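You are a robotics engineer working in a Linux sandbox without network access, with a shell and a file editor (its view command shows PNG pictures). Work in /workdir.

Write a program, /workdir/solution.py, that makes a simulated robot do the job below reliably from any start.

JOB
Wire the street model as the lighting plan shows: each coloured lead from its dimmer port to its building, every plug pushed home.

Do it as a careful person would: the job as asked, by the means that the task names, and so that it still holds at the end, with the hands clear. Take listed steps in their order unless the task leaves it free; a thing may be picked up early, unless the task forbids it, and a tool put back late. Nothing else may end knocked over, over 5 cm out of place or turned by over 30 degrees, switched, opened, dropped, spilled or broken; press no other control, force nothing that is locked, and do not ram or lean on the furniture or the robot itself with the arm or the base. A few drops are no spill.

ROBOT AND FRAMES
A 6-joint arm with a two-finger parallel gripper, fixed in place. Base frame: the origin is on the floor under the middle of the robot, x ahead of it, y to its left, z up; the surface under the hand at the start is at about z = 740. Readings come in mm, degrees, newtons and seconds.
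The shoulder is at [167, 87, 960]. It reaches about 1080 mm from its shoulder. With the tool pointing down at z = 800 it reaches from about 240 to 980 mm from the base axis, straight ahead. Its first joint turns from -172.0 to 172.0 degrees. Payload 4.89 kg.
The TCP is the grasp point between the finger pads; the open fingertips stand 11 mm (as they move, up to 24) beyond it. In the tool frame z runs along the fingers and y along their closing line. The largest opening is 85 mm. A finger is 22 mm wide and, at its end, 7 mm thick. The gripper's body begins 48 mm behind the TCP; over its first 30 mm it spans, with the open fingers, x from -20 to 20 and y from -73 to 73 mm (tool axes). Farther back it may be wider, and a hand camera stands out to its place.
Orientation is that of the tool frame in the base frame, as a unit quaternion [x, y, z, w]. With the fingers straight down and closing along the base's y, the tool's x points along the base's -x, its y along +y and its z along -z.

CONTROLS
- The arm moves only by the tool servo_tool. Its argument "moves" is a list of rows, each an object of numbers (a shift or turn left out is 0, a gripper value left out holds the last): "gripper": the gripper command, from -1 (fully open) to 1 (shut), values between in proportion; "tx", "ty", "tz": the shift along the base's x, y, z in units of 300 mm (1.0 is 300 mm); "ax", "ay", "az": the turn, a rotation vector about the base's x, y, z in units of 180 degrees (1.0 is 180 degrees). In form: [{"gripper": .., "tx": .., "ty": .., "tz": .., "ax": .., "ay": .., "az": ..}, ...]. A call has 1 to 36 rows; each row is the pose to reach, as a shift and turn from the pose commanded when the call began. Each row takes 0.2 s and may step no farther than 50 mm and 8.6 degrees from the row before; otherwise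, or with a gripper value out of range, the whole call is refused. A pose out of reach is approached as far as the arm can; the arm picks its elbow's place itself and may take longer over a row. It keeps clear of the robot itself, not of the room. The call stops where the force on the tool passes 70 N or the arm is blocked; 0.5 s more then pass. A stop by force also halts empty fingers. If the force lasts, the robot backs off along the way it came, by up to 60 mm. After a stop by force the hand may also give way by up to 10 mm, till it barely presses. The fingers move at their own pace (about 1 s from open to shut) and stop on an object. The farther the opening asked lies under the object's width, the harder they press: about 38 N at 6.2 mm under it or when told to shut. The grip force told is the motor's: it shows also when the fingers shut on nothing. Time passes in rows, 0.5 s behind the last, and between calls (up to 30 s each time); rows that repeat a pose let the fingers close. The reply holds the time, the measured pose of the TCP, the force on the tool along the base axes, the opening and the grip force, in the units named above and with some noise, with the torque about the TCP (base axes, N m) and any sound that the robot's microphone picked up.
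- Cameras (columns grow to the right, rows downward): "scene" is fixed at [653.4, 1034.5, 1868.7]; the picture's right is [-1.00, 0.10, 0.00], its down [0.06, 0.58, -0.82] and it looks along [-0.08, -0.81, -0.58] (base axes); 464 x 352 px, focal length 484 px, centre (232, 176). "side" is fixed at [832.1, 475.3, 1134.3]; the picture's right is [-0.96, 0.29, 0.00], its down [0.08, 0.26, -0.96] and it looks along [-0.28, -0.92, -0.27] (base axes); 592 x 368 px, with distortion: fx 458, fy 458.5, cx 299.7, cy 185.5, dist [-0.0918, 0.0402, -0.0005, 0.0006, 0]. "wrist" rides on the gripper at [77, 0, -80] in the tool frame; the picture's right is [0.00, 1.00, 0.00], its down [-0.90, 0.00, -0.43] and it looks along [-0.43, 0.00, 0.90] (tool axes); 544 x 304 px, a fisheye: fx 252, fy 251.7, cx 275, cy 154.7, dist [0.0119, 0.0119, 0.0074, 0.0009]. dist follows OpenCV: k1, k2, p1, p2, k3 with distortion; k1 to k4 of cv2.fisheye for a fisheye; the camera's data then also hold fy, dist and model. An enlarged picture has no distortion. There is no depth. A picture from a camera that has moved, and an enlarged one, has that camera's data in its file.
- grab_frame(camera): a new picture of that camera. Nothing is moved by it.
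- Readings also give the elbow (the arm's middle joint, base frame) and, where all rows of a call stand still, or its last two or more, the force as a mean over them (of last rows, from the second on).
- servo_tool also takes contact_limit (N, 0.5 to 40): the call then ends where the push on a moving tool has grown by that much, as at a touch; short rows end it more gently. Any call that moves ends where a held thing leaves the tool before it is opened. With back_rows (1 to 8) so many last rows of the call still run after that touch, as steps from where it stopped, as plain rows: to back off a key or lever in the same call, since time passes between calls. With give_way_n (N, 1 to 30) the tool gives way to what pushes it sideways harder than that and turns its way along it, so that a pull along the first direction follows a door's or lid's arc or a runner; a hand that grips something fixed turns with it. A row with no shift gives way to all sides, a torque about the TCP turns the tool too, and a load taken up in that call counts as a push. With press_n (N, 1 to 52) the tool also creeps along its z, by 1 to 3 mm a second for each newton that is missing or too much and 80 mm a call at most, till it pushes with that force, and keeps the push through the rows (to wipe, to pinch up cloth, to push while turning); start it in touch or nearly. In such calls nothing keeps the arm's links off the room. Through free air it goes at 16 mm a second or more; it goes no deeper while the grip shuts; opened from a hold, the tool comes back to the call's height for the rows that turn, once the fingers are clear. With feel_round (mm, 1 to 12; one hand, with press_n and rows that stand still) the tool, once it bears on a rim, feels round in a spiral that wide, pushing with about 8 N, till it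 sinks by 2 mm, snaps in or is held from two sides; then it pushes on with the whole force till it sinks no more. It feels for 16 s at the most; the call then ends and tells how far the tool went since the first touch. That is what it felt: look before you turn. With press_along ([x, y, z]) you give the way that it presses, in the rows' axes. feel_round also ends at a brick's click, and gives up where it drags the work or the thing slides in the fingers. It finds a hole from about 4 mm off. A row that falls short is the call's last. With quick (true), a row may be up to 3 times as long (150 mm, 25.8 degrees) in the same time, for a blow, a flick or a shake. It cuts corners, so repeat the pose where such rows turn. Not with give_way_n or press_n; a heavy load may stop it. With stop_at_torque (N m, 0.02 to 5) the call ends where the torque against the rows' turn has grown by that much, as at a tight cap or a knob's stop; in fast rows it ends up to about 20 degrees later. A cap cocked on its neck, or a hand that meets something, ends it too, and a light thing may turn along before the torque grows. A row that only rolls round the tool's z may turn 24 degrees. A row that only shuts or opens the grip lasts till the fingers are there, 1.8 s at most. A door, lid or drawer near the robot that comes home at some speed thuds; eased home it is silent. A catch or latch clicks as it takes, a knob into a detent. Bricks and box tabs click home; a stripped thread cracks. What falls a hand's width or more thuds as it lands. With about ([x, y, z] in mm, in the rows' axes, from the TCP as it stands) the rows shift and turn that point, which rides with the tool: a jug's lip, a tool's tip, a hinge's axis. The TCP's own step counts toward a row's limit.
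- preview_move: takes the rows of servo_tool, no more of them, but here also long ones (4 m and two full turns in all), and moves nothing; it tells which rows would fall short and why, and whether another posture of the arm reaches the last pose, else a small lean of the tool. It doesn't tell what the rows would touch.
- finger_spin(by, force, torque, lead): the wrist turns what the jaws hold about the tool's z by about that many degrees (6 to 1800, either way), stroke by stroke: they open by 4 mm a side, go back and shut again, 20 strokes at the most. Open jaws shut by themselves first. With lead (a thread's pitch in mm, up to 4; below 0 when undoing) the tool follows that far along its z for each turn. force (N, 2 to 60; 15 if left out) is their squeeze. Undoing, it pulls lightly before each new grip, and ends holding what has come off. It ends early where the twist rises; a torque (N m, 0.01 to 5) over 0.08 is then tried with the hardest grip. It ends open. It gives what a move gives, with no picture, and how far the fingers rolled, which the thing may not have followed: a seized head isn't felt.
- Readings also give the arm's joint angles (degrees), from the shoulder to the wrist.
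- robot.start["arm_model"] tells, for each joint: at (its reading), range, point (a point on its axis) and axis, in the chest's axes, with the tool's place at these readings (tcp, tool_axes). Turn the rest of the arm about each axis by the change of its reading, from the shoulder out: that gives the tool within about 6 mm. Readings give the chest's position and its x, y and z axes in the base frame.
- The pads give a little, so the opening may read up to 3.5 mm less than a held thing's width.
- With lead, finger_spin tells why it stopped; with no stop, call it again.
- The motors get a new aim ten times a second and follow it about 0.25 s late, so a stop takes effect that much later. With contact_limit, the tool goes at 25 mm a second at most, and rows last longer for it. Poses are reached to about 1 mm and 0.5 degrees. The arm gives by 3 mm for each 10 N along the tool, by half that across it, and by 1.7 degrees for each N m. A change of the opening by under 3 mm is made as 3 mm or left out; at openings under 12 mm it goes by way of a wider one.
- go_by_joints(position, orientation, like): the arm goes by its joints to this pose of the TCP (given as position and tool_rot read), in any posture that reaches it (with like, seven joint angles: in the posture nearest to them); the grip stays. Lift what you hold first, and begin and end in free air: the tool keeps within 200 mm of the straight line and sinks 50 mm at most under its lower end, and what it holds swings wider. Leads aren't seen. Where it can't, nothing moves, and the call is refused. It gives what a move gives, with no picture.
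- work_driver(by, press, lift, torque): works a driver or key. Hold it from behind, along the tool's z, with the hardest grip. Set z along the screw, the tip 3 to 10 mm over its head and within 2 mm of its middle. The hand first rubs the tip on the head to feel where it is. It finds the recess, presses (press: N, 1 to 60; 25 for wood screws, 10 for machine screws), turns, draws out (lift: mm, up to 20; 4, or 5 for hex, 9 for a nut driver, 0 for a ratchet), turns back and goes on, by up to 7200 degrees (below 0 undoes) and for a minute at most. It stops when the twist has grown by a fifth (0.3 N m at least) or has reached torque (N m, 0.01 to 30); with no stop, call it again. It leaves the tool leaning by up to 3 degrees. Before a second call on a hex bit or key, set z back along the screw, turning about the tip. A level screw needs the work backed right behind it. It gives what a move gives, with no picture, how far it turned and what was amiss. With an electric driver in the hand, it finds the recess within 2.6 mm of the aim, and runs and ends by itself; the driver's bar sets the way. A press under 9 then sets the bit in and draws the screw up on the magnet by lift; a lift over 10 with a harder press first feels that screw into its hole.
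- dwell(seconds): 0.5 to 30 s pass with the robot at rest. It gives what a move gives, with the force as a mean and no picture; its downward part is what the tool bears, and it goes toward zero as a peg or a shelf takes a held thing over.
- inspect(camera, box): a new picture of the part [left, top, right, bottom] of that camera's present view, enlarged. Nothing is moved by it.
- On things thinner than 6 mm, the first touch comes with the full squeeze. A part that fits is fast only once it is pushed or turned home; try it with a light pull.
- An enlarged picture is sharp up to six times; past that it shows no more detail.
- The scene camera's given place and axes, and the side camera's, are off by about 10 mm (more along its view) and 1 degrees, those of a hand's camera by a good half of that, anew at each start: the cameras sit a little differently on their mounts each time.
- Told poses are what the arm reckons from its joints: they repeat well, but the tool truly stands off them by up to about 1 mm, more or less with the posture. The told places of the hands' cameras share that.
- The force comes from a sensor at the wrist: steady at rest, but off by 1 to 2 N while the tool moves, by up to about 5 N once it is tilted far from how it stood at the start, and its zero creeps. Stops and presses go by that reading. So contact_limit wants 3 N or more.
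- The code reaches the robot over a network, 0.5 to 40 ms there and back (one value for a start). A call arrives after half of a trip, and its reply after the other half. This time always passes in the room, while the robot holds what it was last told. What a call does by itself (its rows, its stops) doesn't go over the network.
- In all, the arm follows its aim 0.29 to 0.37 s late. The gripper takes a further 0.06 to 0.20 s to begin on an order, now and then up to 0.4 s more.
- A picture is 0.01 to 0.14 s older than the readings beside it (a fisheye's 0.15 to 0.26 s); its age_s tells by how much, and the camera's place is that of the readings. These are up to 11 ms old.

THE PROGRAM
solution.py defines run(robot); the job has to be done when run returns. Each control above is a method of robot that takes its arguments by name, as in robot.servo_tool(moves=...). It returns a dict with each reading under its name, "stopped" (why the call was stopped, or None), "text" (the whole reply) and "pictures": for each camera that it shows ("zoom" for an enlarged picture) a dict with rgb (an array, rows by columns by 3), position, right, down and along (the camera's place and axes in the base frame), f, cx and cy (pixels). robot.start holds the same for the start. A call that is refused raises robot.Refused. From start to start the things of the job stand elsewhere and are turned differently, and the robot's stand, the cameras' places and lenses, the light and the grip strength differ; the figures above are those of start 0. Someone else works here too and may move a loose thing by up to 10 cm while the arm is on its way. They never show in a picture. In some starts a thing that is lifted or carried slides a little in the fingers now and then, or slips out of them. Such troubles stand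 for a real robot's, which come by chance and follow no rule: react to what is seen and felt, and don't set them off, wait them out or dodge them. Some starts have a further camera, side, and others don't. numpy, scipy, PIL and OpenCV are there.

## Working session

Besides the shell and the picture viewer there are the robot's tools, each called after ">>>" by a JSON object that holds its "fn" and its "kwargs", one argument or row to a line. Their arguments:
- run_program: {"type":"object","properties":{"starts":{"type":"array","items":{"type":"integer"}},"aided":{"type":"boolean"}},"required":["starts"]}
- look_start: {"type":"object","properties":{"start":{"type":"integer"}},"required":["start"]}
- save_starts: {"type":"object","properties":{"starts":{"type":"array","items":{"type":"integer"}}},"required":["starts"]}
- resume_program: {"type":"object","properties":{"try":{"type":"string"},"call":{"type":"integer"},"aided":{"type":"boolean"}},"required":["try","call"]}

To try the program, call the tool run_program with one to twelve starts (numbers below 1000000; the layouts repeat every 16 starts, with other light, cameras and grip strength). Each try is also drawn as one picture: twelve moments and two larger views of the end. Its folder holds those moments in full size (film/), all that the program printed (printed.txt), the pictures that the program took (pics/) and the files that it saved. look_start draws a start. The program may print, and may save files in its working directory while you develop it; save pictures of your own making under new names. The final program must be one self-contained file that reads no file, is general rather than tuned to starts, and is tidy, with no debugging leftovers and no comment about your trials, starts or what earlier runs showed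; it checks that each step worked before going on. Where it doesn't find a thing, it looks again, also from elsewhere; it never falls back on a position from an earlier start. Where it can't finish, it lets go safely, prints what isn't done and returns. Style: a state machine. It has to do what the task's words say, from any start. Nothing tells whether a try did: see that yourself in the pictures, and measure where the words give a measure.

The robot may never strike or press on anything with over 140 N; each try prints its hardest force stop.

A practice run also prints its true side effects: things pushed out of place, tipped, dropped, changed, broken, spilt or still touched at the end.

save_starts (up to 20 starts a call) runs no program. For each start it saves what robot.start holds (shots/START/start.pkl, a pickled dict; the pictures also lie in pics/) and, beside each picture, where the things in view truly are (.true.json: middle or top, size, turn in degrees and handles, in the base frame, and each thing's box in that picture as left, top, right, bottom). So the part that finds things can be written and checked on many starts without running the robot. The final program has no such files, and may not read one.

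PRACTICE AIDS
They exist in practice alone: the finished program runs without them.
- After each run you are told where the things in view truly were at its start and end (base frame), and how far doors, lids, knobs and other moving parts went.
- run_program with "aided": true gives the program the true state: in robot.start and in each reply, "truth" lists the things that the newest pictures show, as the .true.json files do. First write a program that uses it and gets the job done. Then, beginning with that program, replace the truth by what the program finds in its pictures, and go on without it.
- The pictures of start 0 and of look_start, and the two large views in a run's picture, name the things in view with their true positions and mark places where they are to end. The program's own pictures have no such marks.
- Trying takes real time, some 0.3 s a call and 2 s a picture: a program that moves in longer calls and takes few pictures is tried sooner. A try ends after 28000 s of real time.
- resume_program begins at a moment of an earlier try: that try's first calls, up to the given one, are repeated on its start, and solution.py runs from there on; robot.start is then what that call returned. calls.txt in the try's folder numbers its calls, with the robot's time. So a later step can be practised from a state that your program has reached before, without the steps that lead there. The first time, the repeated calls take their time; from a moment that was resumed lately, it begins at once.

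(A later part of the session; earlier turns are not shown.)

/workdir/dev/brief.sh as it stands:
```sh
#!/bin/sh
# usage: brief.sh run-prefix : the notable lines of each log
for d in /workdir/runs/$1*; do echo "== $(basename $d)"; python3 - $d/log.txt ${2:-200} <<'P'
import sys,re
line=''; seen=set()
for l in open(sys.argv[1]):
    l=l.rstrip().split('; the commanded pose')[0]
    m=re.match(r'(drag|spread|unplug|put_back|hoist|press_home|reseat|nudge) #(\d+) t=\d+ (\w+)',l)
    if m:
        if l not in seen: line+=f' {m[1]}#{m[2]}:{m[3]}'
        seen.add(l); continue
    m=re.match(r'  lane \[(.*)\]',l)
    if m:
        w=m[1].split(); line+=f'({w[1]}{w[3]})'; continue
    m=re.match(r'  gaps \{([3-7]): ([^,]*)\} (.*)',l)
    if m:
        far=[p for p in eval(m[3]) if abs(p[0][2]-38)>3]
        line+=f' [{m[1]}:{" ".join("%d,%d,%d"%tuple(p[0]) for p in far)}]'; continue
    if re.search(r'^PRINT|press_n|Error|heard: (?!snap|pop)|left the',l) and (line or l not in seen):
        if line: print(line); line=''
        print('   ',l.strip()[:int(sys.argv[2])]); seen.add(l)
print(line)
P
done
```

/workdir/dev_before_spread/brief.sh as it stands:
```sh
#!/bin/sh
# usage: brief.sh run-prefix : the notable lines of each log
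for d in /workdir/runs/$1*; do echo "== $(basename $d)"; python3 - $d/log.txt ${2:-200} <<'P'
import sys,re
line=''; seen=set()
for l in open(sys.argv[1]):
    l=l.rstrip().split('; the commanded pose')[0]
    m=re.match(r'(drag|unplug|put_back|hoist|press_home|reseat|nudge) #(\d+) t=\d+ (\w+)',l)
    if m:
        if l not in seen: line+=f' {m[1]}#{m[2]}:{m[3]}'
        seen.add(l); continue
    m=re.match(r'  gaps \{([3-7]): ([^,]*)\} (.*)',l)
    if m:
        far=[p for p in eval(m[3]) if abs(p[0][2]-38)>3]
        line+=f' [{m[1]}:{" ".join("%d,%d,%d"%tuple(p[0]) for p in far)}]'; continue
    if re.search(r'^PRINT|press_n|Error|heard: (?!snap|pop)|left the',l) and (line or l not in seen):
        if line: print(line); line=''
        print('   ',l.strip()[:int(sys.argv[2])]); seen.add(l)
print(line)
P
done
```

>>> {"fn": "run_program", "kwargs": {
  "starts": [144,147,148,151,152,154,157,159,160,167,173,175],
  "aided": true
}}

```text
start 144: the program ran to its end; ended at 948 s after 471 calls; force stops 0; side effects: none; picture: runs/036_start144/film.png
truly, at the start (base frame, mm): red model lead middle [199.0, -564.0, 743.0]; red plug middle [282.0, -662.0, 747.0], turned -149.0 degrees; red plug middle [245.0, -685.0, 747.0], turned -149.0 degrees; blue model lead middle [748.0, -223.0, 744.0]; blue plug middle [803.0, -291.0, 747.0], turned -105.0 degrees; blue plug middle [791.0, -334.0, 747.0], turned -105.0 degrees; yellow model lead middle [328.0, -574.0, 743.0]; yellow plug middle [404.0, -681.0, 747.0], turned -158.0 degrees; yellow plug middle [363.0, -697.0, 747.0], turned -158.0 degrees; green model lead middle [804.0, -213.0, 743.0]; green plug middle [911.0, -285.0, 747.0], turned -134.0 degrees; green plug middle [881.0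, -317.0, 747.0], turned -134.0 degrees; white model lead middle [64.0, -735.0, 743.0]; white plug middle [189.0, -768.0, 747.0], turned -115.0 degrees; white plug middle [170.0, -808.0, 747.0], turned -115.0 degrees
truly, at the end (base frame, mm): red model lead middle [483.0, -213.0, 756.0]; red plug middle [528.0, -327.0, 778.0], turned -135.0 degrees; red plug middle [608.0, -247.0, 778.0], turned -135.0 degrees; blue model lead middle [427.0, -324.0, 762.0]; blue plug middle [502.0, -353.0, 778.0], turned -134.0 degrees; blue plug middle [387.0, -468.0, 778.0], turned -135.0 degrees; yellow model lead middle [482.0, -218.0, 754.0]; yellow plug middle [649.0, -206.0, 778.0], turned -135.0 degrees; yellow plug middle [477.0, -378.0, 778.0], turned -136.0 degrees; green model lead middle [332.0, -369.0, 756.0]; green plug middle [346.0, -509.0, 778.0], turned -136.0 degrees; green plug middle [451.0, -403.0, 777.0], turned -134.0 degrees; white model lead middle [424.0, -283.0, 769.0]; white plug middle [426.0, -429.0, 778.0], turned -135.0 degrees; white plug middle [567.0, -288.0, 778.0], turned -135.0 degrees; lighting plan middle [718.0, -621.0, 872.0], turned -143.0 degrees
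filled 10 {'blue': 2} cpu 49

start 147: the program ran to its end; ended at 790 s after 415 calls; force stops 0; side effects: none; picture: runs/036_start147/film.png
truly, at the start (base frame, mm): red model lead middle [427.0, -800.0, 745.0]; red plug middle [553.0, -834.0, 747.0], turned -120.0 degrees; red plug middle [531.0, -872.0, 747.0], turned -120.0 degrees; blue model lead middle [831.0, -221.0, 744.0]; blue plug middle [903.0, -327.0, 747.0], turned -156.0 degrees; blue plug middle [863.0, -348.0, 747.0], turned -155.0 degrees; yellow model lead middle [378.0, -608.0, 743.0]; yellow plug middle [442.0, -721.0, 747.0], turned -164.0 degrees; yellow plug middle [400.0, -733.0, 747.0], turned -164.0 degrees; green model lead middle [789.0, -191.0, 744.0]; green plug middle [919.0, -188.0, 747.0], turned -100.0 degrees; green plug middle [910.0, -233.0, 747.0], turned -98.0 degrees; white model lead middle [308.0, -790.0, 743.0]; white plug middle [371.0, -902.0, 747.0], turned -160.0 degrees; white plug middle [330.0, -917.0, 747.0], turned -160.0 degrees
truly, at the end (base frame, mm): red model lead middle [560.0, -295.0, 763.0]; red plug middle [679.0, -318.0, 778.0], turned -135.0 degrees; red plug middle [599.0, -398.0, 778.0], turned -135.0 degrees; blue model lead middle [442.0, -406.0, 759.0]; blue plug middle [458.0, -539.0, 778.0], turned -135.0 degrees; blue plug middle [573.0, -423.0, 778.0], turned -135.0 degrees; yellow model lead middle [551.0, -296.0, 766.0]; yellow plug middle [548.0, -449.0, 778.0], turned -135.0 degrees; yellow plug middle [720.0, -277.0, 778.0], turned -135.0 degrees; green model lead middle [382.0, -445.0, 752.0]; green plug middle [522.0, -474.0, 778.0], turned -135.0 degrees; green plug middle [417.0, -580.0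, 778.0], turned -135.0 degrees; white model lead middle [502.0, -358.0, 758.0]; white plug middle [497.0, -500.0, 778.0], turned -135.0 degrees; white plug middle [638.0, -359.0, 778.0], turned -135.0 degrees; lighting plan middle [778.0, -697.0, 872.0], turned -124.0 degrees
filled 10 {} cpu 53

start 148: the program ran to its end; ended at 694 s after 379 calls; force stops 0; side effects: none; picture: runs/036_start148/film.png
truly, at the start (base frame, mm): red model lead middle [269.0, -737.0, 744.0]; red plug middle [391.0, -775.0, 747.0], turned -121.0 degrees; red plug middle [372.0, -817.0, 747.0], turned -121.0 degrees; blue model lead middle [750.0, -72.0, 743.0]; blue plug middle [794.0, -193.0, 747.0], turned -170.0 degrees; blue plug middle [750.0, -200.0, 747.0], turned -170.0 degrees; yellow model lead middle [241.0, -515.0, 743.0]; yellow plug middle [338.0, -601.0, 747.0], turned -141.0 degrees; yellow plug middle [304.0, -628.0, 747.0], turned -141.0 degrees; green model lead middle [736.0, -199.0, 744.0]; green plug middle [848.0, -241.0, 747.0], turned -106.0 degrees; green plug middle [836.0, -284.0, 747.0], turned -106.0 degrees; white model lead middle [282.0, -724.0, 745.0]; white plug middle [316.0, -850.0, 747.0], turned -164.0 degrees; white plug middle [259.0, -850.0, 747.0], turned 174.0 degrees
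truly, at the end (base frame, mm): red model lead middle [472.0, -229.0, 763.0]; red plug middle [528.0, -327.0, 778.0], turned -135.0 degrees; red plug middle [608.0, -247.0, 778.0], turned -135.0 degrees; blue model lead middle [374.0, -332.0, 761.0]; blue plug middle [387.0, -468.0, 778.0], turned -136.0 degrees; blue plug middle [502.0, -353.0, 778.0], turned -134.0 degrees; yellow model lead middle [496.0, -226.0, 766.0]; yellow plug middle [477.0, -378.0, 778.0], turned -136.0 degrees; yellow plug middle [649.0, -206.0, 777.0], turned -134.0 degrees; green model lead middle [324.0, -382.0, 756.0]; green plug middle [346.0, -508.0, 777.0], turned -136.0 degrees; green plug middle [452.0, -404.0, 778.0], turned -135.0 degrees; white model lead middle [411.0, -283.0, 761.0]; white plug middle [426.0, -429.0, 778.0], turned -135.0 degrees; white plug middle [567.0, -288.0, 778.0], turned -134.0 degrees; lighting plan middle [729.0, -569.0, 872.0], turned -150.0 degrees
filled 10 {} cpu 47

start 151: the program ran to its end; ended at 762 s after 424 calls; force stops 0; side effects: none; picture: runs/036_start151/film.png
truly, at the start (base frame, mm): red model lead middle [418.0, -718.0, 743.0]; red plug middle [531.0, -776.0, 747.0], turned -122.0 degrees; red plug middle [508.0, -813.0, 747.0], turned -122.0 degrees; blue model lead middle [954.0, -222.0, 743.0]; blue plug middle [1041.0, -321.0, 747.0], turned -160.0 degrees; blue plug middle [1000.0, -335.0, 747.0], turned -160.0 degrees; yellow model lead middle [481.0, -579.0, 743.0]; yellow plug middle [560.0, -685.0, 747.0], turned -166.0 degrees; yellow plug middle [517.0, -696.0, 747.0], turned -166.0 degrees; green model lead middle [904.0, -167.0, 744.0]; green plug middle [1021.0, -199.0,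 747.0], turned -101.0 degrees; green plug middle [1013.0, -243.0, 747.0], turned -101.0 degrees; white model lead middle [274.0, -725.0, 743.0]; white plug middle [401.0, -751.0, 747.0], turned -111.0 degrees; white plug middle [385.0, -792.0, 747.0], turned -111.0 degrees
truly, at the end (base frame, mm): red model lead middle [628.0, -207.0, 754.0]; red plug middle [669.0, -327.0, 777.0], turned -136.0 degrees; red plug middle [749.0, -247.0, 778.0], turned -135.0 degrees; blue model lead middle [516.0, -332.0, 757.0]; blue plug middle [529.0, -467.0, 779.0], turned -136.0 degrees; blue plug middle [644.0, -353.0, 777.0], turned -134.0 degrees; yellow model lead middle [635.0, -224.0, 771.0]; yellow plug middle [619.0, -378.0, 778.0], turned -135.0 degrees; yellow plug middle [790.0, -206.0, 778.0], turned -135.0 degrees; green model lead middle [465.0, -379.0, 757.0]; green plug middle [488.0, -509.0, 778.0], turned -135.0 degrees; green plug middle [593.0, -404.0, 777.0], turned -134.0 degrees; white model lead middle [567.0, -288.0, 760.0]; white plug middle [568.0, -429.0, 778.0], turned -135.0 degrees; white plug middle [708.0, -288.0, 777.0], turned -133.0 degrees; lighting plan middle [871.0, -590.0, 872.0], turned -120.0 degrees
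filled 10 {} cpu 53

start 152: the program ran to its end; ended at 830 s after 436 calls; force stops 0; side effects: none; picture: runs/036_start152/film.png
truly, at the start (base frame, mm): red model lead middle [450.0, -719.0, 743.0]; red plug middle [528.0, -822.0, 747.0], turned -152.0 degrees; red plug middle [489.0, -843.0, 747.0], turned -153.0 degrees; blue model lead middle [811.0, -161.0, 743.0]; blue plug middle [894.0, -259.0, 747.0], turned -150.0 degrees; blue plug middle [856.0, -281.0, 747.0], turned -150.0 degrees; yellow model lead middle [479.0, -669.0, 744.0]; yellow plug middle [595.0, -658.0, 747.0], turned -143.0 degrees; yellow plug middle [566.0, -697.0, 747.0], turned -147.0 degrees; green model lead middle [907.0, -233.0, 743.0]; green plug middle [969.0, -331.0, 747.0], turned -136.0 degrees; green plug middle [937.0, -361.0, 747.0], turned -136.0 degrees; white model lead middle [199.0, -659.0, 743.0]; white plug middle [295.0, -746.0, 747.0], turned -142.0 degrees; white plug middle [260.0, -773.0, 747.0], turned -142.0 degrees
truly, at the end (base frame, mm): red model lead middle [572.0, -315.0, 766.0]; red plug middle [634.0, -362.0, 778.0], turned -135.0 degrees; red plug middle [714.0, -283.0, 778.0], turned -134.0 degrees; blue model lead middle [491.0, -366.0, 762.0]; blue plug middle [494.0, -503.0, 778.0], turned -136.0 degrees; blue plug middle [609.0, -388.0, 778.0], turned -135.0 degrees; yellow model lead middle [593.0, -314.0, 761.0]; yellow plug middle [755.0, -242.0, 778.0], turned -135.0 degrees; yellow plug middle [583.0, -413.0, 778.0], turned -135.0 degrees; green model lead middle [479.0, -398.0, 767.0]; green plug middle [453.0, -544.0, 778.0], turned -136.0 degrees; green plug middle [558.0, -439.0, 778.0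], turned -135.0 degrees; white model lead middle [521.0, -324.0, 765.0]; white plug middle [532.0, -464.0, 778.0], turned -135.0 degrees; white plug middle [673.0, -324.0, 778.0], turned -135.0 degrees; lighting plan middle [854.0, -651.0, 872.0], turned -125.0 degrees
filled 10 {'yellow': 1} cpu 50

start 154: the program ran to its end; ended at 1030 s after 550 calls; force stops 0; side effects: none; picture: runs/036_start154/film.png
truly, at the start (base frame, mm): red model lead middle [487.0, -656.0, 743.0]; blue model lead middle [779.0, -78.0, 743.0]; blue plug middle [879.0, -158.0, 747.0], turned -136.0 degrees; blue plug middle [850.0, -185.0, 747.0], turned -139.0 degrees; yellow model lead middle [327.0, -542.0, 743.0]; yellow plug middle [450.0, -580.0, 747.0], turned -117.0 degrees; yellow plug middle [430.0, -619.0, 747.0], turned -117.0 degrees; green model lead middle [887.0, -69.0, 743.0]; green plug middle [999.0, -136.0, 747.0], turned -125.0 degrees; green plug middle [972.0, -164.0, 747.0], turned -128.0 degrees; white model lead middle [264.0, -736.0, 743.0]; white plug middle [389.0, -766.0, 747.0], turned -113.0 degrees; white plug middle [372.0, -806.0, 747.0], turned -113.0 degrees
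truly, at the end (base frame, mm): red model lead middle [587.0, -180.0, 759.0]; red plug middle [714.0, -212.0, 778.0], turned -135.0 degrees; red plug middle [634.0, -292.0, 778.0], turned -135.0 degrees; blue model lead middle [472.0, -309.0, 758.0]; blue plug middle [493.0, -432.0, 778.0], turned -136.0 degrees; blue plug middle [609.0, -317.0, 778.0], turned -135.0 degrees; yellow model lead middle [587.0, -187.0, 776.0]; yellow plug middle [583.0, -343.0, 778.0], turned -135.0 degrees; yellow plug middle [755.0, -171.0, 778.0], turned -135.0 degrees; green model lead middle [436.0, -333.0, 757.0]; green plug middle [453.0, -473.0, 778.0], turned -136.0 degrees; green plug middle [558.0, -368.0, 778.0], turned -135.0 degrees; white model lead middle [531.0, -252.0, 764.0]; white plug middle [532.0, -393.0, 778.0], turned -135.0 degrees; white plug middle [673.0, -253.0, 778.0], turned -135.0 degrees; lighting plan middle [867.0, -552.0, 872.0], turned -119.0 degrees
filled 10 {'red': 4} cpu 62

start 157: the program ran to its end; ended at 791 s after 408 calls; force stops 0; side effects: none; picture: runs/036_start157/film.png
truly, at the start (base frame, mm): red model lead middle [368.0, -666.0, 748.0]; red plug middle [459.0, -757.0, 747.0], turned -148.0 degrees; red plug middle [421.0, -780.0, 747.0], turned -148.0 degrees; blue model lead middle [806.0, -118.0, 743.0]; blue plug middle [818.0, -246.0, 747.0], turned -165.0 degrees; yellow model lead middle [275.0, -668.0, 743.0]; yellow plug middle [404.0, -666.0, 747.0], turned -99.0 degrees; yellow plug middle [397.0, -710.0, 747.0], turned -99.0 degrees; green model lead middle [792.0, -17.0, 744.0]; green plug middle [900.0, -89.0, 747.0], turned -134.0 degrees; green plug middle [869.0, -120.0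, 747.0], turned -134.0 degrees; white model lead middle [204.0, -613.0, 744.0]; white plug middle [275.0, -721.0, 747.0], turned -155.0 degrees; white plug middle [235.0, -739.0, 747.0], turned -156.0 degrees
truly, at the end (base frame, mm): red model lead middle [526.0, -173.0, 760.0]; red plug middle [564.0, -291.0, 778.0], turned -136.0 degrees; red plug middle [643.0, -212.0, 778.0], turned -135.0 degrees; blue model lead middle [407.0, -303.0, 756.0]; blue plug middle [423.0, -432.0, 778.0], turned -135.0 degrees; blue plug middle [538.0, -317.0, 778.0], turned -134.0 degrees; yellow model lead middle [525.0, -176.0, 758.0]; yellow plug middle [513.0, -343.0, 778.0], turned 45.0 degrees; yellow plug middle [684.0, -171.0, 778.0], turned 45.0 degrees; green model lead middle [357.0, -344.0, 755.0]; green plug middle [382.0, -473.0, 778.0], turned -136.0 degrees; green plug middle [487.0, -368.0, 778.0], turned -135.0 degrees; white model lead middle [491.0, -260.0, 761.0]; white plug middle [462.0, -394.0, 778.0], turned -135.0 degrees; white plug middle [602.0, -253.0, 778.0], turned -135.0 degrees; lighting plan middle [715.0, -589.0, 872.0], turned -131.0 degrees
filled 10 {} cpu 48

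start 159: the program ran to its end; ended at 768 s after 402 calls; force stops 0; side effects: none; picture: runs/036_start159/film.png
truly, at the start (base frame, mm): red model lead middle [318.0, -715.0, 744.0]; red plug middle [411.0, -804.0, 747.0], turned -138.0 degrees; red plug middle [377.0, -829.0, 747.0], turned -144.0 degrees; blue model lead middle [813.0, -193.0, 743.0]; blue plug middle [882.0, -301.0, 747.0], turned -157.0 degrees; blue plug middle [842.0, -318.0, 747.0], turned -157.0 degrees; yellow model lead middle [369.0, -692.0, 744.0]; yellow plug middle [487.0, -718.0, 747.0], turned -114.0 degrees; yellow plug middle [481.0, -770.0, 747.0], turned -121.0 degrees; green model lead middle [859.0, -68.0, 743.0]; green plug middle [936.0, -171.0, 747.0], turned -153.0 degrees; green plug middle [897.0, -191.0, 747.0], turned -153.0 degrees; white model lead middle [204.0, -784.0, 743.0]; white plug middle [322.0, -836.0, 747.0], turned -123.0 degrees; white plug middle [298.0, -872.0, 747.0], turned -123.0 degrees
truly, at the end (base frame, mm): red model lead middle [593.0, -314.0, 755.0]; red plug middle [634.0, -433.0, 778.0], turned -135.0 degrees; red plug middle [714.0, -353.0, 778.0], turned -135.0 degrees; blue model lead middle [476.0, -449.0, 757.0]; blue plug middle [494.0, -574.0, 778.0], turned -136.0 degrees; blue plug middle [609.0, -459.0, 778.0], turned -134.0 degrees; yellow model lead middle [608.0, -320.0, 756.0]; yellow plug middle [583.0, -484.0, 778.0], turned -135.0 degrees; yellow plug middle [755.0, -312.0, 777.0], turned -135.0 degrees; green model lead middle [438.0, -473.0, 757.0]; green plug middle [453.0, -615.0, 778.0], turned -136.0 degrees; green plug middle [558.0, -509.0, 778.0], turned -135.0 degrees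; white model lead middle [531.0, -395.0, 758.0]; white plug middle [532.0, -535.0, 778.0], turned -135.0 degrees; white plug middle [673.0, -394.0, 778.0], turned -134.0 degrees; lighting plan middle [792.0, -777.0, 872.0], turned -119.0 degrees
filled 10 {'yellow': 1} cpu 47

start 160: the program ran to its end; ended at 839 s after 425 calls; force stops 0; side effects: none; picture: runs/036_start160/film.png
truly, at the start (base frame, mm): red model lead middle [199.0, -564.0, 743.0]; red plug middle [282.0, -662.0, 747.0], turned -149.0 degrees; red plug middle [245.0, -685.0, 747.0], turned -149.0 degrees; blue model lead middle [748.0, -223.0, 744.0]; blue plug middle [803.0, -291.0, 747.0], turned -105.0 degrees; blue plug middle [791.0, -334.0, 747.0], turned -105.0 degrees; yellow model lead middle [328.0, -574.0, 743.0]; yellow plug middle [363.0, -697.0, 747.0], turned -158.0 degrees; green model lead middle [804.0, -213.0, 743.0]; green plug middle [911.0, -285.0, 747.0], turned -134.0 degrees; green plug middle [881.0, -317.0, 747.0], turned -134.0 degrees; white model lead middle [64.0, -735.0, 743.0]; white plug middle [189.0, -768.0, 747.0], turned -115.0 degrees; white plug middle [170.0, -808.0, 747.0], turned -115.0 degrees
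truly, at the end (base frame, mm): red model lead middle [487.0, -208.0, 755.0]; red plug middle [528.0, -327.0, 778.0], turned -135.0 degrees; red plug middle [608.0, -247.0, 778.0], turned -135.0 degrees; blue model lead middle [424.0, -326.0, 762.0]; blue plug middle [503.0, -353.0, 778.0], turned -135.0 degrees; blue plug middle [387.0, -468.0, 778.0], turned -135.0 degrees; yellow model lead middle [484.0, -216.0, 763.0]; yellow plug middle [649.0, -206.0, 778.0], turned -135.0 degrees; yellow plug middle [477.0, -378.0, 778.0], turned -135.0 degrees; green model lead middle [332.0, -370.0, 756.0]; green plug middle [346.0, -509.0, 778.0], turned -136.0 degrees; green plug middle [452.0, -404.0, 778.0], turned -135.0 degrees; white model lead middle [425.0, -284.0, 771.0]; white plug middle [426.0, -429.0, 778.0], turned -135.0 degrees; white plug middle [567.0, -288.0, 778.0], turned -135.0 degrees; lighting plan middle [718.0, -621.0, 872.0], turned -143.0 degrees
filled 10 {'blue': 1} cpu 51

start 167: the program ran to its end; ended at 747 s after 424 calls; force stops 0; side effects: none; picture: runs/036_start167/film.png
truly, at the start (base frame, mm): red model lead middle [418.0, -718.0, 743.0]; red plug middle [531.0, -776.0, 747.0], turned -122.0 degrees; red plug middle [508.0, -813.0, 747.0], turned -122.0 degrees; blue model lead middle [954.0, -222.0, 743.0]; yellow model lead middle [481.0, -579.0, 743.0]; yellow plug middle [560.0, -685.0, 747.0], turned -166.0 degrees; yellow plug middle [517.0, -696.0, 747.0], turned -166.0 degrees; green model lead middle [904.0, -167.0, 744.0]; green plug middle [1021.0, -199.0, 747.0], turned -101.0 degrees; green plug middle [1013.0, -243.0, 747.0], turned -101.0 degrees; white model lead middle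 [274.0, -725.0, 743.0]; white plug middle [401.0, -751.0, 747.0], turned -111.0 degrees; white plug middle [385.0, -792.0, 747.0], turned -111.0 degrees
truly, at the end (base frame, mm): red model lead middle [628.0, -208.0, 755.0]; red plug middle [670.0, -327.0, 778.0], turned -135.0 degrees; red plug middle [749.0, -247.0, 778.0], turned -134.0 degrees; blue model lead middle [517.0, -332.0, 758.0]; blue plug middle [529.0, -468.0, 778.0], turned -135.0 degrees; blue plug middle [644.0, -353.0, 778.0], turned -135.0 degrees; yellow model lead middle [634.0, -223.0, 772.0]; yellow plug middle [619.0, -378.0, 778.0], turned -135.0 degrees; yellow plug middle [790.0, -206.0, 778.0], turned -135.0 degrees; green model lead middle [466.0, -379.0, 757.0]; green plug middle [488.0, -509.0, 778.0], turned -135.0 degrees; green plug middle [593.0, -403.0, 778.0], turned -135.0 degrees; white model lead middle [567.0, -288.0, 762.0]; white plug middle [568.0, -429.0, 778.0], turned -135.0 degrees; white plug middle [708.0, -288.0, 778.0], turned -135.0 degrees; lighting plan middle [871.0, -590.0, 872.0], turned -120.0 degrees
filled 10 {} cpu 54

start 173: the program ran to its end; ended at 1025 s after 495 calls; force stops 0; side effects: none; picture: runs/036_start173/film.png
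truly, at the start (base frame, mm): red model lead middle [368.0, -666.0, 748.0]; red plug middle [459.0, -757.0, 747.0], turned -148.0 degrees; red plug middle [421.0, -780.0, 747.0], turned -148.0 degrees; blue model lead middle [806.0, -118.0, 743.0]; blue plug middle [860.0, -235.0, 747.0], turned -165.0 degrees; blue plug middle [818.0, -246.0, 747.0], turned -165.0 degrees; yellow model lead middle [275.0, -668.0, 743.0]; yellow plug middle [404.0, -666.0, 747.0], turned -99.0 degrees; yellow plug middle [397.0, -710.0, 747.0], turned -99.0 degrees; green model lead middle [792.0, -17.0, 744.0]; green plug middle [900.0, -89.0, 747.0], turned -134.0 degrees; green plug middle [869.0, -120.0, 747.0], turned -134.0 degrees; white model lead middle [204.0, -613.0, 744.0]; white plug middle [275.0, -721.0, 747.0], turned -155.0 degrees; white plug middle [235.0, -739.0, 747.0], turned -156.0 degrees; lighting plan middle [715.0, -589.0, 872.0], turned -131.0 degrees
truly, at the end (base frame, mm): red model lead middle [515.0, -189.0, 756.0]; red plug middle [564.0, -292.0, 778.0], turned -135.0 degrees; red plug middle [643.0, -212.0, 778.0], turned -134.0 degrees; blue model lead middle [407.0, -302.0, 755.0]; blue plug middle [423.0, -432.0, 778.0], turned -136.0 degrees; blue plug middle [538.0, -317.0, 778.0], turned -134.0 degrees; yellow model lead middle [525.0, -176.0, 756.0]; yellow plug middle [684.0, -171.0, 778.0], turned -135.0 degrees; yellow plug middle [513.0, -343.0, 778.0], turned -135.0 degrees; green model lead middle [357.0, -344.0, 755.0]; green plug middle [382.0, -473.0, 778.0], turned -135.0 degrees; green plug middle [487.0, -368.0, 778.0], turned -135.0 degrees; white model lead middle [478.0, -245.0, 760.0]; white plug middle [462.0,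 -394.0, 778.0], turned -135.0 degrees; white plug middle [602.0, -253.0, 778.0], turned -136.0 degrees; lighting plan middle [715.0, -589.0, 872.0], turned -131.0 degrees
filled 10 {'red': 3} cpu 53

start 175: the program ran to its end; ended at 902 s after 458 calls; force stops 0; side effects: none; picture: runs/036_start175/film.png
truly, at the start (base frame, mm): red model lead middle [318.0, -715.0, 744.0]; red plug middle [411.0, -804.0, 747.0], turned -138.0 degrees; red plug middle [377.0, -829.0, 747.0], turned -144.0 degrees; blue model lead middle [813.0, -193.0, 743.0]; blue plug middle [882.0, -301.0, 747.0], turned -157.0 degrees; blue plug middle [842.0, -318.0, 747.0], turned -157.0 degrees; yellow model lead middle [369.0, -692.0, 744.0]; yellow plug middle [487.0, -718.0, 747.0], turned -114.0 degrees; yellow plug middle [481.0, -770.0, 747.0], turned -121.0 degrees; green model lead middle [859.0, -68.0, 743.0]; green plug middle [936.0, -171.0, 747.0], turned -153.0 degrees; green plug middle [897.0, -191.0, 747.0], turned -153.0 degrees; white model lead middle [204.0, -784.0, 743.0]; white plug middle [322.0, -836.0, 747.0], turned -123.0 degrees; white plug middle [298.0, -872.0, 747.0], turned -123.0 degrees
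truly, at the end (base frame, mm): red model lead middle [582.0, -322.0, 768.0]; red plug middle [634.0, -433.0, 778.0], turned -135.0 degrees; red plug middle [714.0, -353.0, 778.0], turned -135.0 degrees; blue model lead middle [476.0, -449.0, 757.0]; blue plug middle [494.0, -574.0, 778.0], turned -136.0 degrees; blue plug middle [609.0, -459.0, 778.0], turned -134.0 degrees; yellow model lead middle [587.0, -334.0, 758.0]; yellow plug middle [583.0, -484.0, 778.0], turned -135.0 degrees; yellow plug middle [755.0, -312.0, 778.0], turned -134.0 degrees; green model lead middle [438.0, -473.0, 757.0]; green plug middle [453.0, -615.0, 778.0], turned -136.0 degrees; green plug middle [558.0, -509.0, 778.0], turned -135.0 degrees; white model lead middle [535.0, -394.0, 759.0]; white plug middle [532.0, -535.0, 778.0], turned -135.0 degrees; white plug middle [672.0, -394.0, 777.0], turned -133.0 degrees; lighting plan middle [792.0, -777.0, 872.0], turned -119.0 degrees
filled 10 {'yellow': 2} cpu 51
```

```bash
cd /workdir; dev/brief.sh 036 120
```

```text
== 036_start144
 drag#32:blue hoist#61:blue(456.0.) [4:-175,58,-267] unplug#93:blue hoist#99:blue(378.-45.) [4:-170,343,7] unplug#124:blue hoist#130:blue(334.-90.)
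    #144 {'press_n': 40.0, 'feel_round': 5.0} [-17.7  34.9  32.3] F [-1.7 -0.4 -0.4] gap 13.6 ['the tool went since the firs
 [4:-139,349,7] drag#191:green [6:-93,283,7] drag#270:yellow hoist#294:yellow(420.0.) [5:-109,296,7] [3:-105,-245,7] [7:-107,-378,7]
== 036_start147
 drag#32:red hoist#61:red(-348.0.) [3:-119,-305,7] drag#118:white [7:-83,-379,7] drag#202:yellow [5:-70,-298,7] hoist#290:green(-411.0.) [6:-89,-329,7] drag#343:blue [4:-82,321,7]
== 036_start148
 drag#32:green [6:-80,269,7] [4:-73,318,7] drag#173:yellow [5:-38,-279,7] hoist#254:white(-492.0.) [7:-90,-352,7] drag#308:red [3:-119,-274,7]
== 036_start151
 drag#32:red [3:-123,-244,6] drag#113:green [6:-86,291,6] drag#196:blue [4:-86,320,6]
    #259 {'press_n': 40.0, 'feel_round': 5.0} [ -16.5 -125.5   34.8] F [-1.8 -0.3 -1.2] gap 13.7 ['the tool went since the f
 drag#274:yellow [5:-51,-306,6] drag#348:white [7:-97,-387,6]
== 036_start152
 drag#32:blue [4:-60,344,6] drag#115:green [6:-81,293,6] drag#190:yellow hoist#214:yellow(-375.0.) [5:-175,-109,-229] unplug#245:yellow hoist#251:yellow(297.-45.) [5:-24,189,6] drag#308:red [3:-94,-265,6] [7:-95,-369,6]
== 036_start154
 drag#32:red
    PRINT pick: the fingers met something over the red plug
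 hoist#101:red(-225.45.) [3:-181,53,-286] unplug#131:red hoist#137:red(-171.90.) [3:-181,61,-287] unplug#172:red hoist#178:red(370.-90.) [3:64,402,8] drag#241:blue [4:-71,362,8] drag#323:green [6:-117,266,8] drag#401:yellow [5:-51,-297,8] drag#474:white [7:-107,-384,8]
== 036_start157
 drag#32:red [3:-59,-198,7] [6:-124,276,7] drag#176:blue [4:] hoist#263:white(348.0.) [7:-163,299,7] spread#322:yellow hoist#352:yellow(420.0.) [5:-107,306,7]
== 036_start159
 drag#32:blue [4:-62,331,7] [6:-135,267,7] [7:-83,-381,7] drag#226:yellow hoist#250:yellow(297.-45.) [5:-179,66,-286] unplug#282:yellow hoist#288:yellow(298.-90.) [5:-171,385,7] [3:-98,-245,7]
== 036_start160
 drag#32:blue hoist#61:blue(456.0.) [4:-177,62,-268] unplug#92:blue hoist#98:blue(378.-45.) [4:-169,356,7] drag#160:green [6:-111,272,7] drag#236:yellow hoist#260:yellow(420.0.) [5:] [3:-107,-251,7] [7:-107,-374,7]
== 036_start167
 drag#32:red [3:-122,-245,7] drag#117:green [6:-85,288,7] drag#199:blue [4:-98,321,7] drag#276:yellow [5:-49,-302,7] drag#353:white [7:-103,-383,7]
== 036_start173
 drag#32:red [3:-49,-212,7] unplug#78:red hoist#84:red(-303.0.) [3:-198,115,-296] unplug#117:red hoist#123:red(329.-45.) [3:-38,304,7] unplug#145:red hoist#151:red(-270.45.) [3:-126,-258,7] [6:-127,267,7] drag#271:blue [4:-77,345,7] hoist#355:white(348.0.) [7:-144,301,7] spread#409:yellow hoist#439:yellow(420.0.) [5:-77,324,7]
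== 036_start175
 drag#32:blue [4:-60,333,7] [6:-129,271,7] [7:-83,-384,7] drag#235:yellow hoist#259:yellow(297.-45.) [5:-181,65,-285] unplug#293:yellow hoist#299:yellow(298.-90.) [5:-192,38,-288] unplug#333:yellow hoist#339:yellow(-257.45.) [5:-111,-303,7] [3:-109,-243,7]
```

```bash
cd /workdir && ls dev && wc -l dev/p*.py solution.py && cat dev/build.sh
```

```text
brief.sh
build.sh
cam.py
final_run032.txt
hoists.sh
lib.py
mont.py
old_p7_cordhoist.txt
old_p7_hoist.txt
old_p7_run022.txt
p0_head.py
p1_model.py
p2_colour.py
p3_plan.py
p4_leads.py
p5_arm.py
p6_room.py
p7_job.py
t_allhoist.py
t_collect.py
t_debug.py
t_drop.py
t_exp.py
t_first.py
t_hoist.py
t_resume.py
t_spread.py
t_tow.py
t_x.py
x_choose.py
x_cross.py
x_fit.py
x_fit2.py
x_gap.py
x_hand.py
x_lay.py
x_layouts.py
x_maps.py
x_order.py
x_ortho.py
x_plan.py
x_relay.py
x_replay.py
x_seat.py
x_show.py
x_story.py
x_survey.py
x_take.py
x_white.py
xlib.py
   163 dev/p0_head.py
    88 dev/p1_model.py
    40 dev/p2_colour.py
    97 dev/p3_plan.py
   237 dev/p4_leads.py
   221 dev/p5_arm.py
   176 dev/p6_room.py
   680 dev/p7_job.py
  1786 solution.py
  3488 total
#!/bin/sh
# usage: build.sh [extra files]
cd /workdir; cat dev/p[0-9]*_*.py "$@" > solution.py; python3 -m py_compile solution.py && date
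```

```bash
cd /workdir && cat dev/p6*.py
```

```text
# ---------------------------------------------------------------- room for the hand

OPENING = 25.0
FINGER_HALF_WIDTH = 11.0
FINGER_THICKNESS = 7.0
GRIP_BEHIND = 3.0
# The ways to set the fingers round a cord, as (turn, shift to the side).
PINCHES = ((0, 0), (-20, 0), (20, 0), (-35, 0), (35, 0), (0, -7), (0, 7))


def hand_outline():
    """Points on the slightly open gripper and its camera, in tool axes from the fingertips."""
    half = OPENING / 2
    levels = np.array([(0, 11, half + 7), (37, 11, half + 14), (48, 20, half + 31), (92, 20, 66),
                       (112, 20, 66)])
    square = np.array([(u, v) for u in np.linspace(-1, 1, 5) for v in np.linspace(-1, 1, 9)
                       if max(abs(u), abs(v)) == 1])
    ring = np.array([heading(angle)[:2] for angle in range(0, 360, 24)])
    slices = [(square * [np.interp(h, levels[:, 0], levels[:, k]) for k in (1, 2)], h)
              for h in range(0, 113, 8)]
    slices += [(ring * (42 if h < 230 else 62), h) for h in range(95, 300, 15)]
    slices += [(square * (24, 24) + CAMERA_AT[:2], -CAMERA_AT[2] + h) for h in (-14, 5, 24)]
    return np.vstack([np.c_[outline, np.full(len(outline), -h)] for outline, h in slices])


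HAND = hand_outline()


@dataclass(frozen=True)
class Hold:
    """Where a plug sits in the hand (tool axes), and the pitch that makes it level."""
    offset: np.ndarray
    pitch: float

    @staticmethod
    def of(plug, pose):
        offset = (plug.centre - pose.point) @ pose.axes * (1.0, 0.0, 1.0)
        return Hold(offset, pose.pitch - math.degrees(math.asin(plug.axis[2])))

    def pose_for(self, centre, yaw=0.0):
        return Pose(centre - tool_axes(yaw, self.pitch) @ self.offset, yaw, self.pitch)


def plug_pose(plug, pitch, floor=1.2):
    """The pose that takes a plug by its body, as deep in the fingers as the floor allows."""
    grip = plug.centre - GRIP_BEHIND * plug.axis
    fingers = tool_axes(yaw_of(plug.axis), pitch)[:, 2]
    lowest = floor + FINGER_HALF_WIDTH * abs(math.sin(math.radians(pitch)))
    depth = min((grip[2] - lowest) / -fingers[2], PLUG_R)
    return Pose(grip + depth * fingers, yaw_of(plug.axis), pitch)


class Room:
    """What the hand has to keep clear of, and the poses and ways that do so."""

    def __init__(self, arm):
        self.arm = arm
        self.model = [Solid(*box) for box in MODEL_BOXES]
        self.card = Solid((135, -400, 0), (450, 400, 270))
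        self.filled = {}

    @property
    def solids(self):
        plugs = [Solid((-BODY - BOOT, SOCKET_Y[k] - PLUG_R, SOCKET_Z - PLUG_R),
                       (0, SOCKET_Y[k] + PLUG_R, SOCKET_Z + PLUG_R)) for k in self.filled]
        return [*self.model, *plugs, self.card]

    @property
    def screens(self):
        """The corners of all that may hide the table from the camera: the solids and both fingers."""
        pose = self.arm.measured
        finger = np.array([(x * width, self.arm.gap / 2 + y, -h)
                           for h, width, thickness in ((-2, 13, 10), (48, 20, 36))
                           for x in (-1, 1) for y in (-2, thickness)])
        return [*(solid.corners(3.0) for solid in self.solids),
                *(pose.point + (finger * (1, side, 1)) @ pose.axes.T for side in (-1, 1))]

    def clearance(self, pose):
        """The hand's distance from the nearest thing; the loose card is given a wider berth."""
        points = pose.point + HAND @ pose.axes.T
        return min(solid.distance(points).min() - 15.0 * (solid is self.card) for solid in self.solids)

    def drawn_in(self, pose, yaw):
        """The pose drawn back against the direction of yaw, as far as the arm's reach needs."""
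        poses = (pose.shifted(-pull * heading(yaw)) for pull in range(0, 300, 15))
        return next(filter(self.arm.reaches, poses), pose)

    def over(self, pose, height):
        """The pose raised to a height, and drawn in toward the robot if need be."""
        return self.drawn_in(pose.at_height(max(height, pose.point[2])), self.arm.outward(pose.point))

    def passable(self, poses):
        least = min(10.0, self.clearance(poses[0]) - 1.0, self.clearance(poses[-1]) - 1.0)
        count = math.ceil(self.arm.schedule(poses)[1][-1] / 0.1)
        return all(self.arm.reaches(pose, 2.0) and self.clearance(pose) >= least
                   for pose in self.arm.path_through(poses, (np.arange(count) + 1) / count))

    def route(self, start, goal, lowest=75.0):
        """The poses of a clear way from start to goal, or None."""
        for height in (lowest, 190.0, 300.0):
            for first, second in ((height, height), (height, lowest), (lowest, height)):
                way = [self.over(start, first), self.over(goal, second), goal]
                if self.passable([start, *way]):
                    return way
        return None

    def go(self, goal, lowest=75.0, **options):
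        way = self.route(self.arm.pose, goal, lowest)
        if way is None:
            raise Trouble("there is no clear way for the hand")
        self.arm.move(*way, **options)

    def close_sights(self, point, yaw):
        """The poses that see a point from nearby, with their costs, the cheapest first."""
        options = [(abs(turned) + tilt, sight_pose(point, distance, yaw + turned, tilt))
                   for turned in (0, -35, 35, -70, 70) for tilt, distance in ((22, 200), (36, 230))]
        return [(cost, pose) for cost, pose in options
                if self.arm.reaches(pose) and self.clearance(pose) > 10.0]

    def sight_pair(self, point, yaw):
        """Two poses that see a point from nearby, from either side of yaw if they can; or None."""
        options = self.close_sights(point, yaw)

        def baseline(pair):
            first, second = (pose.point + pose.axes @ CAMERA_AT for _, pose in pair)
            return abs((first - second) @ heading(yaw + 90))

        pairs = [pair for pair in itertools.combinations(options, 2) if baseline(pair) > 35.0]
        if not pairs:
            return None
        best = max(pairs, key=lambda pair: min(baseline(pair), 80.0) - 0.2 * (pair[0][0] + pair[1][0]))
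        return [pose for _, pose in best]

    def can_take(self, pose, margin):
        """Whether the hand can come down to a pose on the table."""
        return (self.arm.reaches(pose, 8.0 + margin) and self.arm.reaches(pose.at_height(35.0))
                and self.clearance(pose) > margin and self.passable([pose, self.over(pose, 190.0)]))

    def plug_grasp(self, survey, colour, plug, margin):
        """The pose that takes a plug, or None if the fingers or the hand have no room there.

        Where cords lie beside the plug, the fingertips stay above them.
        """
        place = survey.at_height(plug.centre - GRIP_BEHIND * plug.axis, MAP[0, 0, 2])
        yaw, tilt = yaw_of(plug.axis), math.degrees(math.asin(plug.axis[2]))
        beside = (PLUG_R + 5, OPENING / 2 + FINGER_THICKNESS + 1)
        own = np.split(patch(survey.masks[colour], place, yaw, BODY, (PLUG_R + 3, PLUG_R + 7)), 2, axis=1)
        covered = (patch(survey.others(colour), place, yaw, BODY - 2, (0, 4)).sum() > 10
                   or min(side.sum() for side in own) > 8)
        if covered or patch(survey.bodies, place, yaw, FINGER_HALF_WIDTH, beside).sum() > 20:
            return None
        if (patch(survey.others(colour), place, yaw, FINGER_HALF_WIDTH + 1, (0, beside[1])).sum() > 8
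                or patch(survey.masks[colour], place, yaw, FINGER_HALF_WIDTH, beside).sum() > 25):
            poses = [plug_pose(plug, np.clip(0.0, tilt - 5.0, tilt + 25.0), 2 * CORD_R + 0.4)]
        else:
            poses = [plug_pose(plug, np.clip(lean, tilt - 5.0, tilt + 25.0)) for lean in (5.0, 0.0, 14.0)]
        return next((pose for pose in poses if self.can_take(pose, margin)), None)

    def cord_grasp(self, survey, colour, places, directions, margin):
        """The pose that pinches the cord at the first of these places that has room, or None."""
        others, outer = survey.others(colour), OPENING / 2 + FINGER_THICKNESS + 2
        for (middle, direction), (askew, aside) in itertools.product(zip(places, directions), PINCHES):
            yaw = yaw_of(direction) + askew
            place = middle + aside * heading(yaw + 90.0)
            if (inside_table(place) < 8.0
                    or patch(others, place, yaw, FINGER_HALF_WIDTH + 2, (0, outer)).any()
                    or patch(survey.bodies, place, yaw, FINGER_HALF_WIDTH + 4, (0, outer)).any()
                    or patch(survey.masks[colour], place, yaw, FINGER_HALF_WIDTH, (11, outer)).any()):
                continue
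            for facing in sorted((yaw, yaw + 180.0), key=lambda y: abs(wrap(y - self.arm.outward(place)))):
                pose = Pose(place * (1, 1, 0), facing, 0.0)
                if self.can_take(pose, margin):
                    return pose
        return None
```

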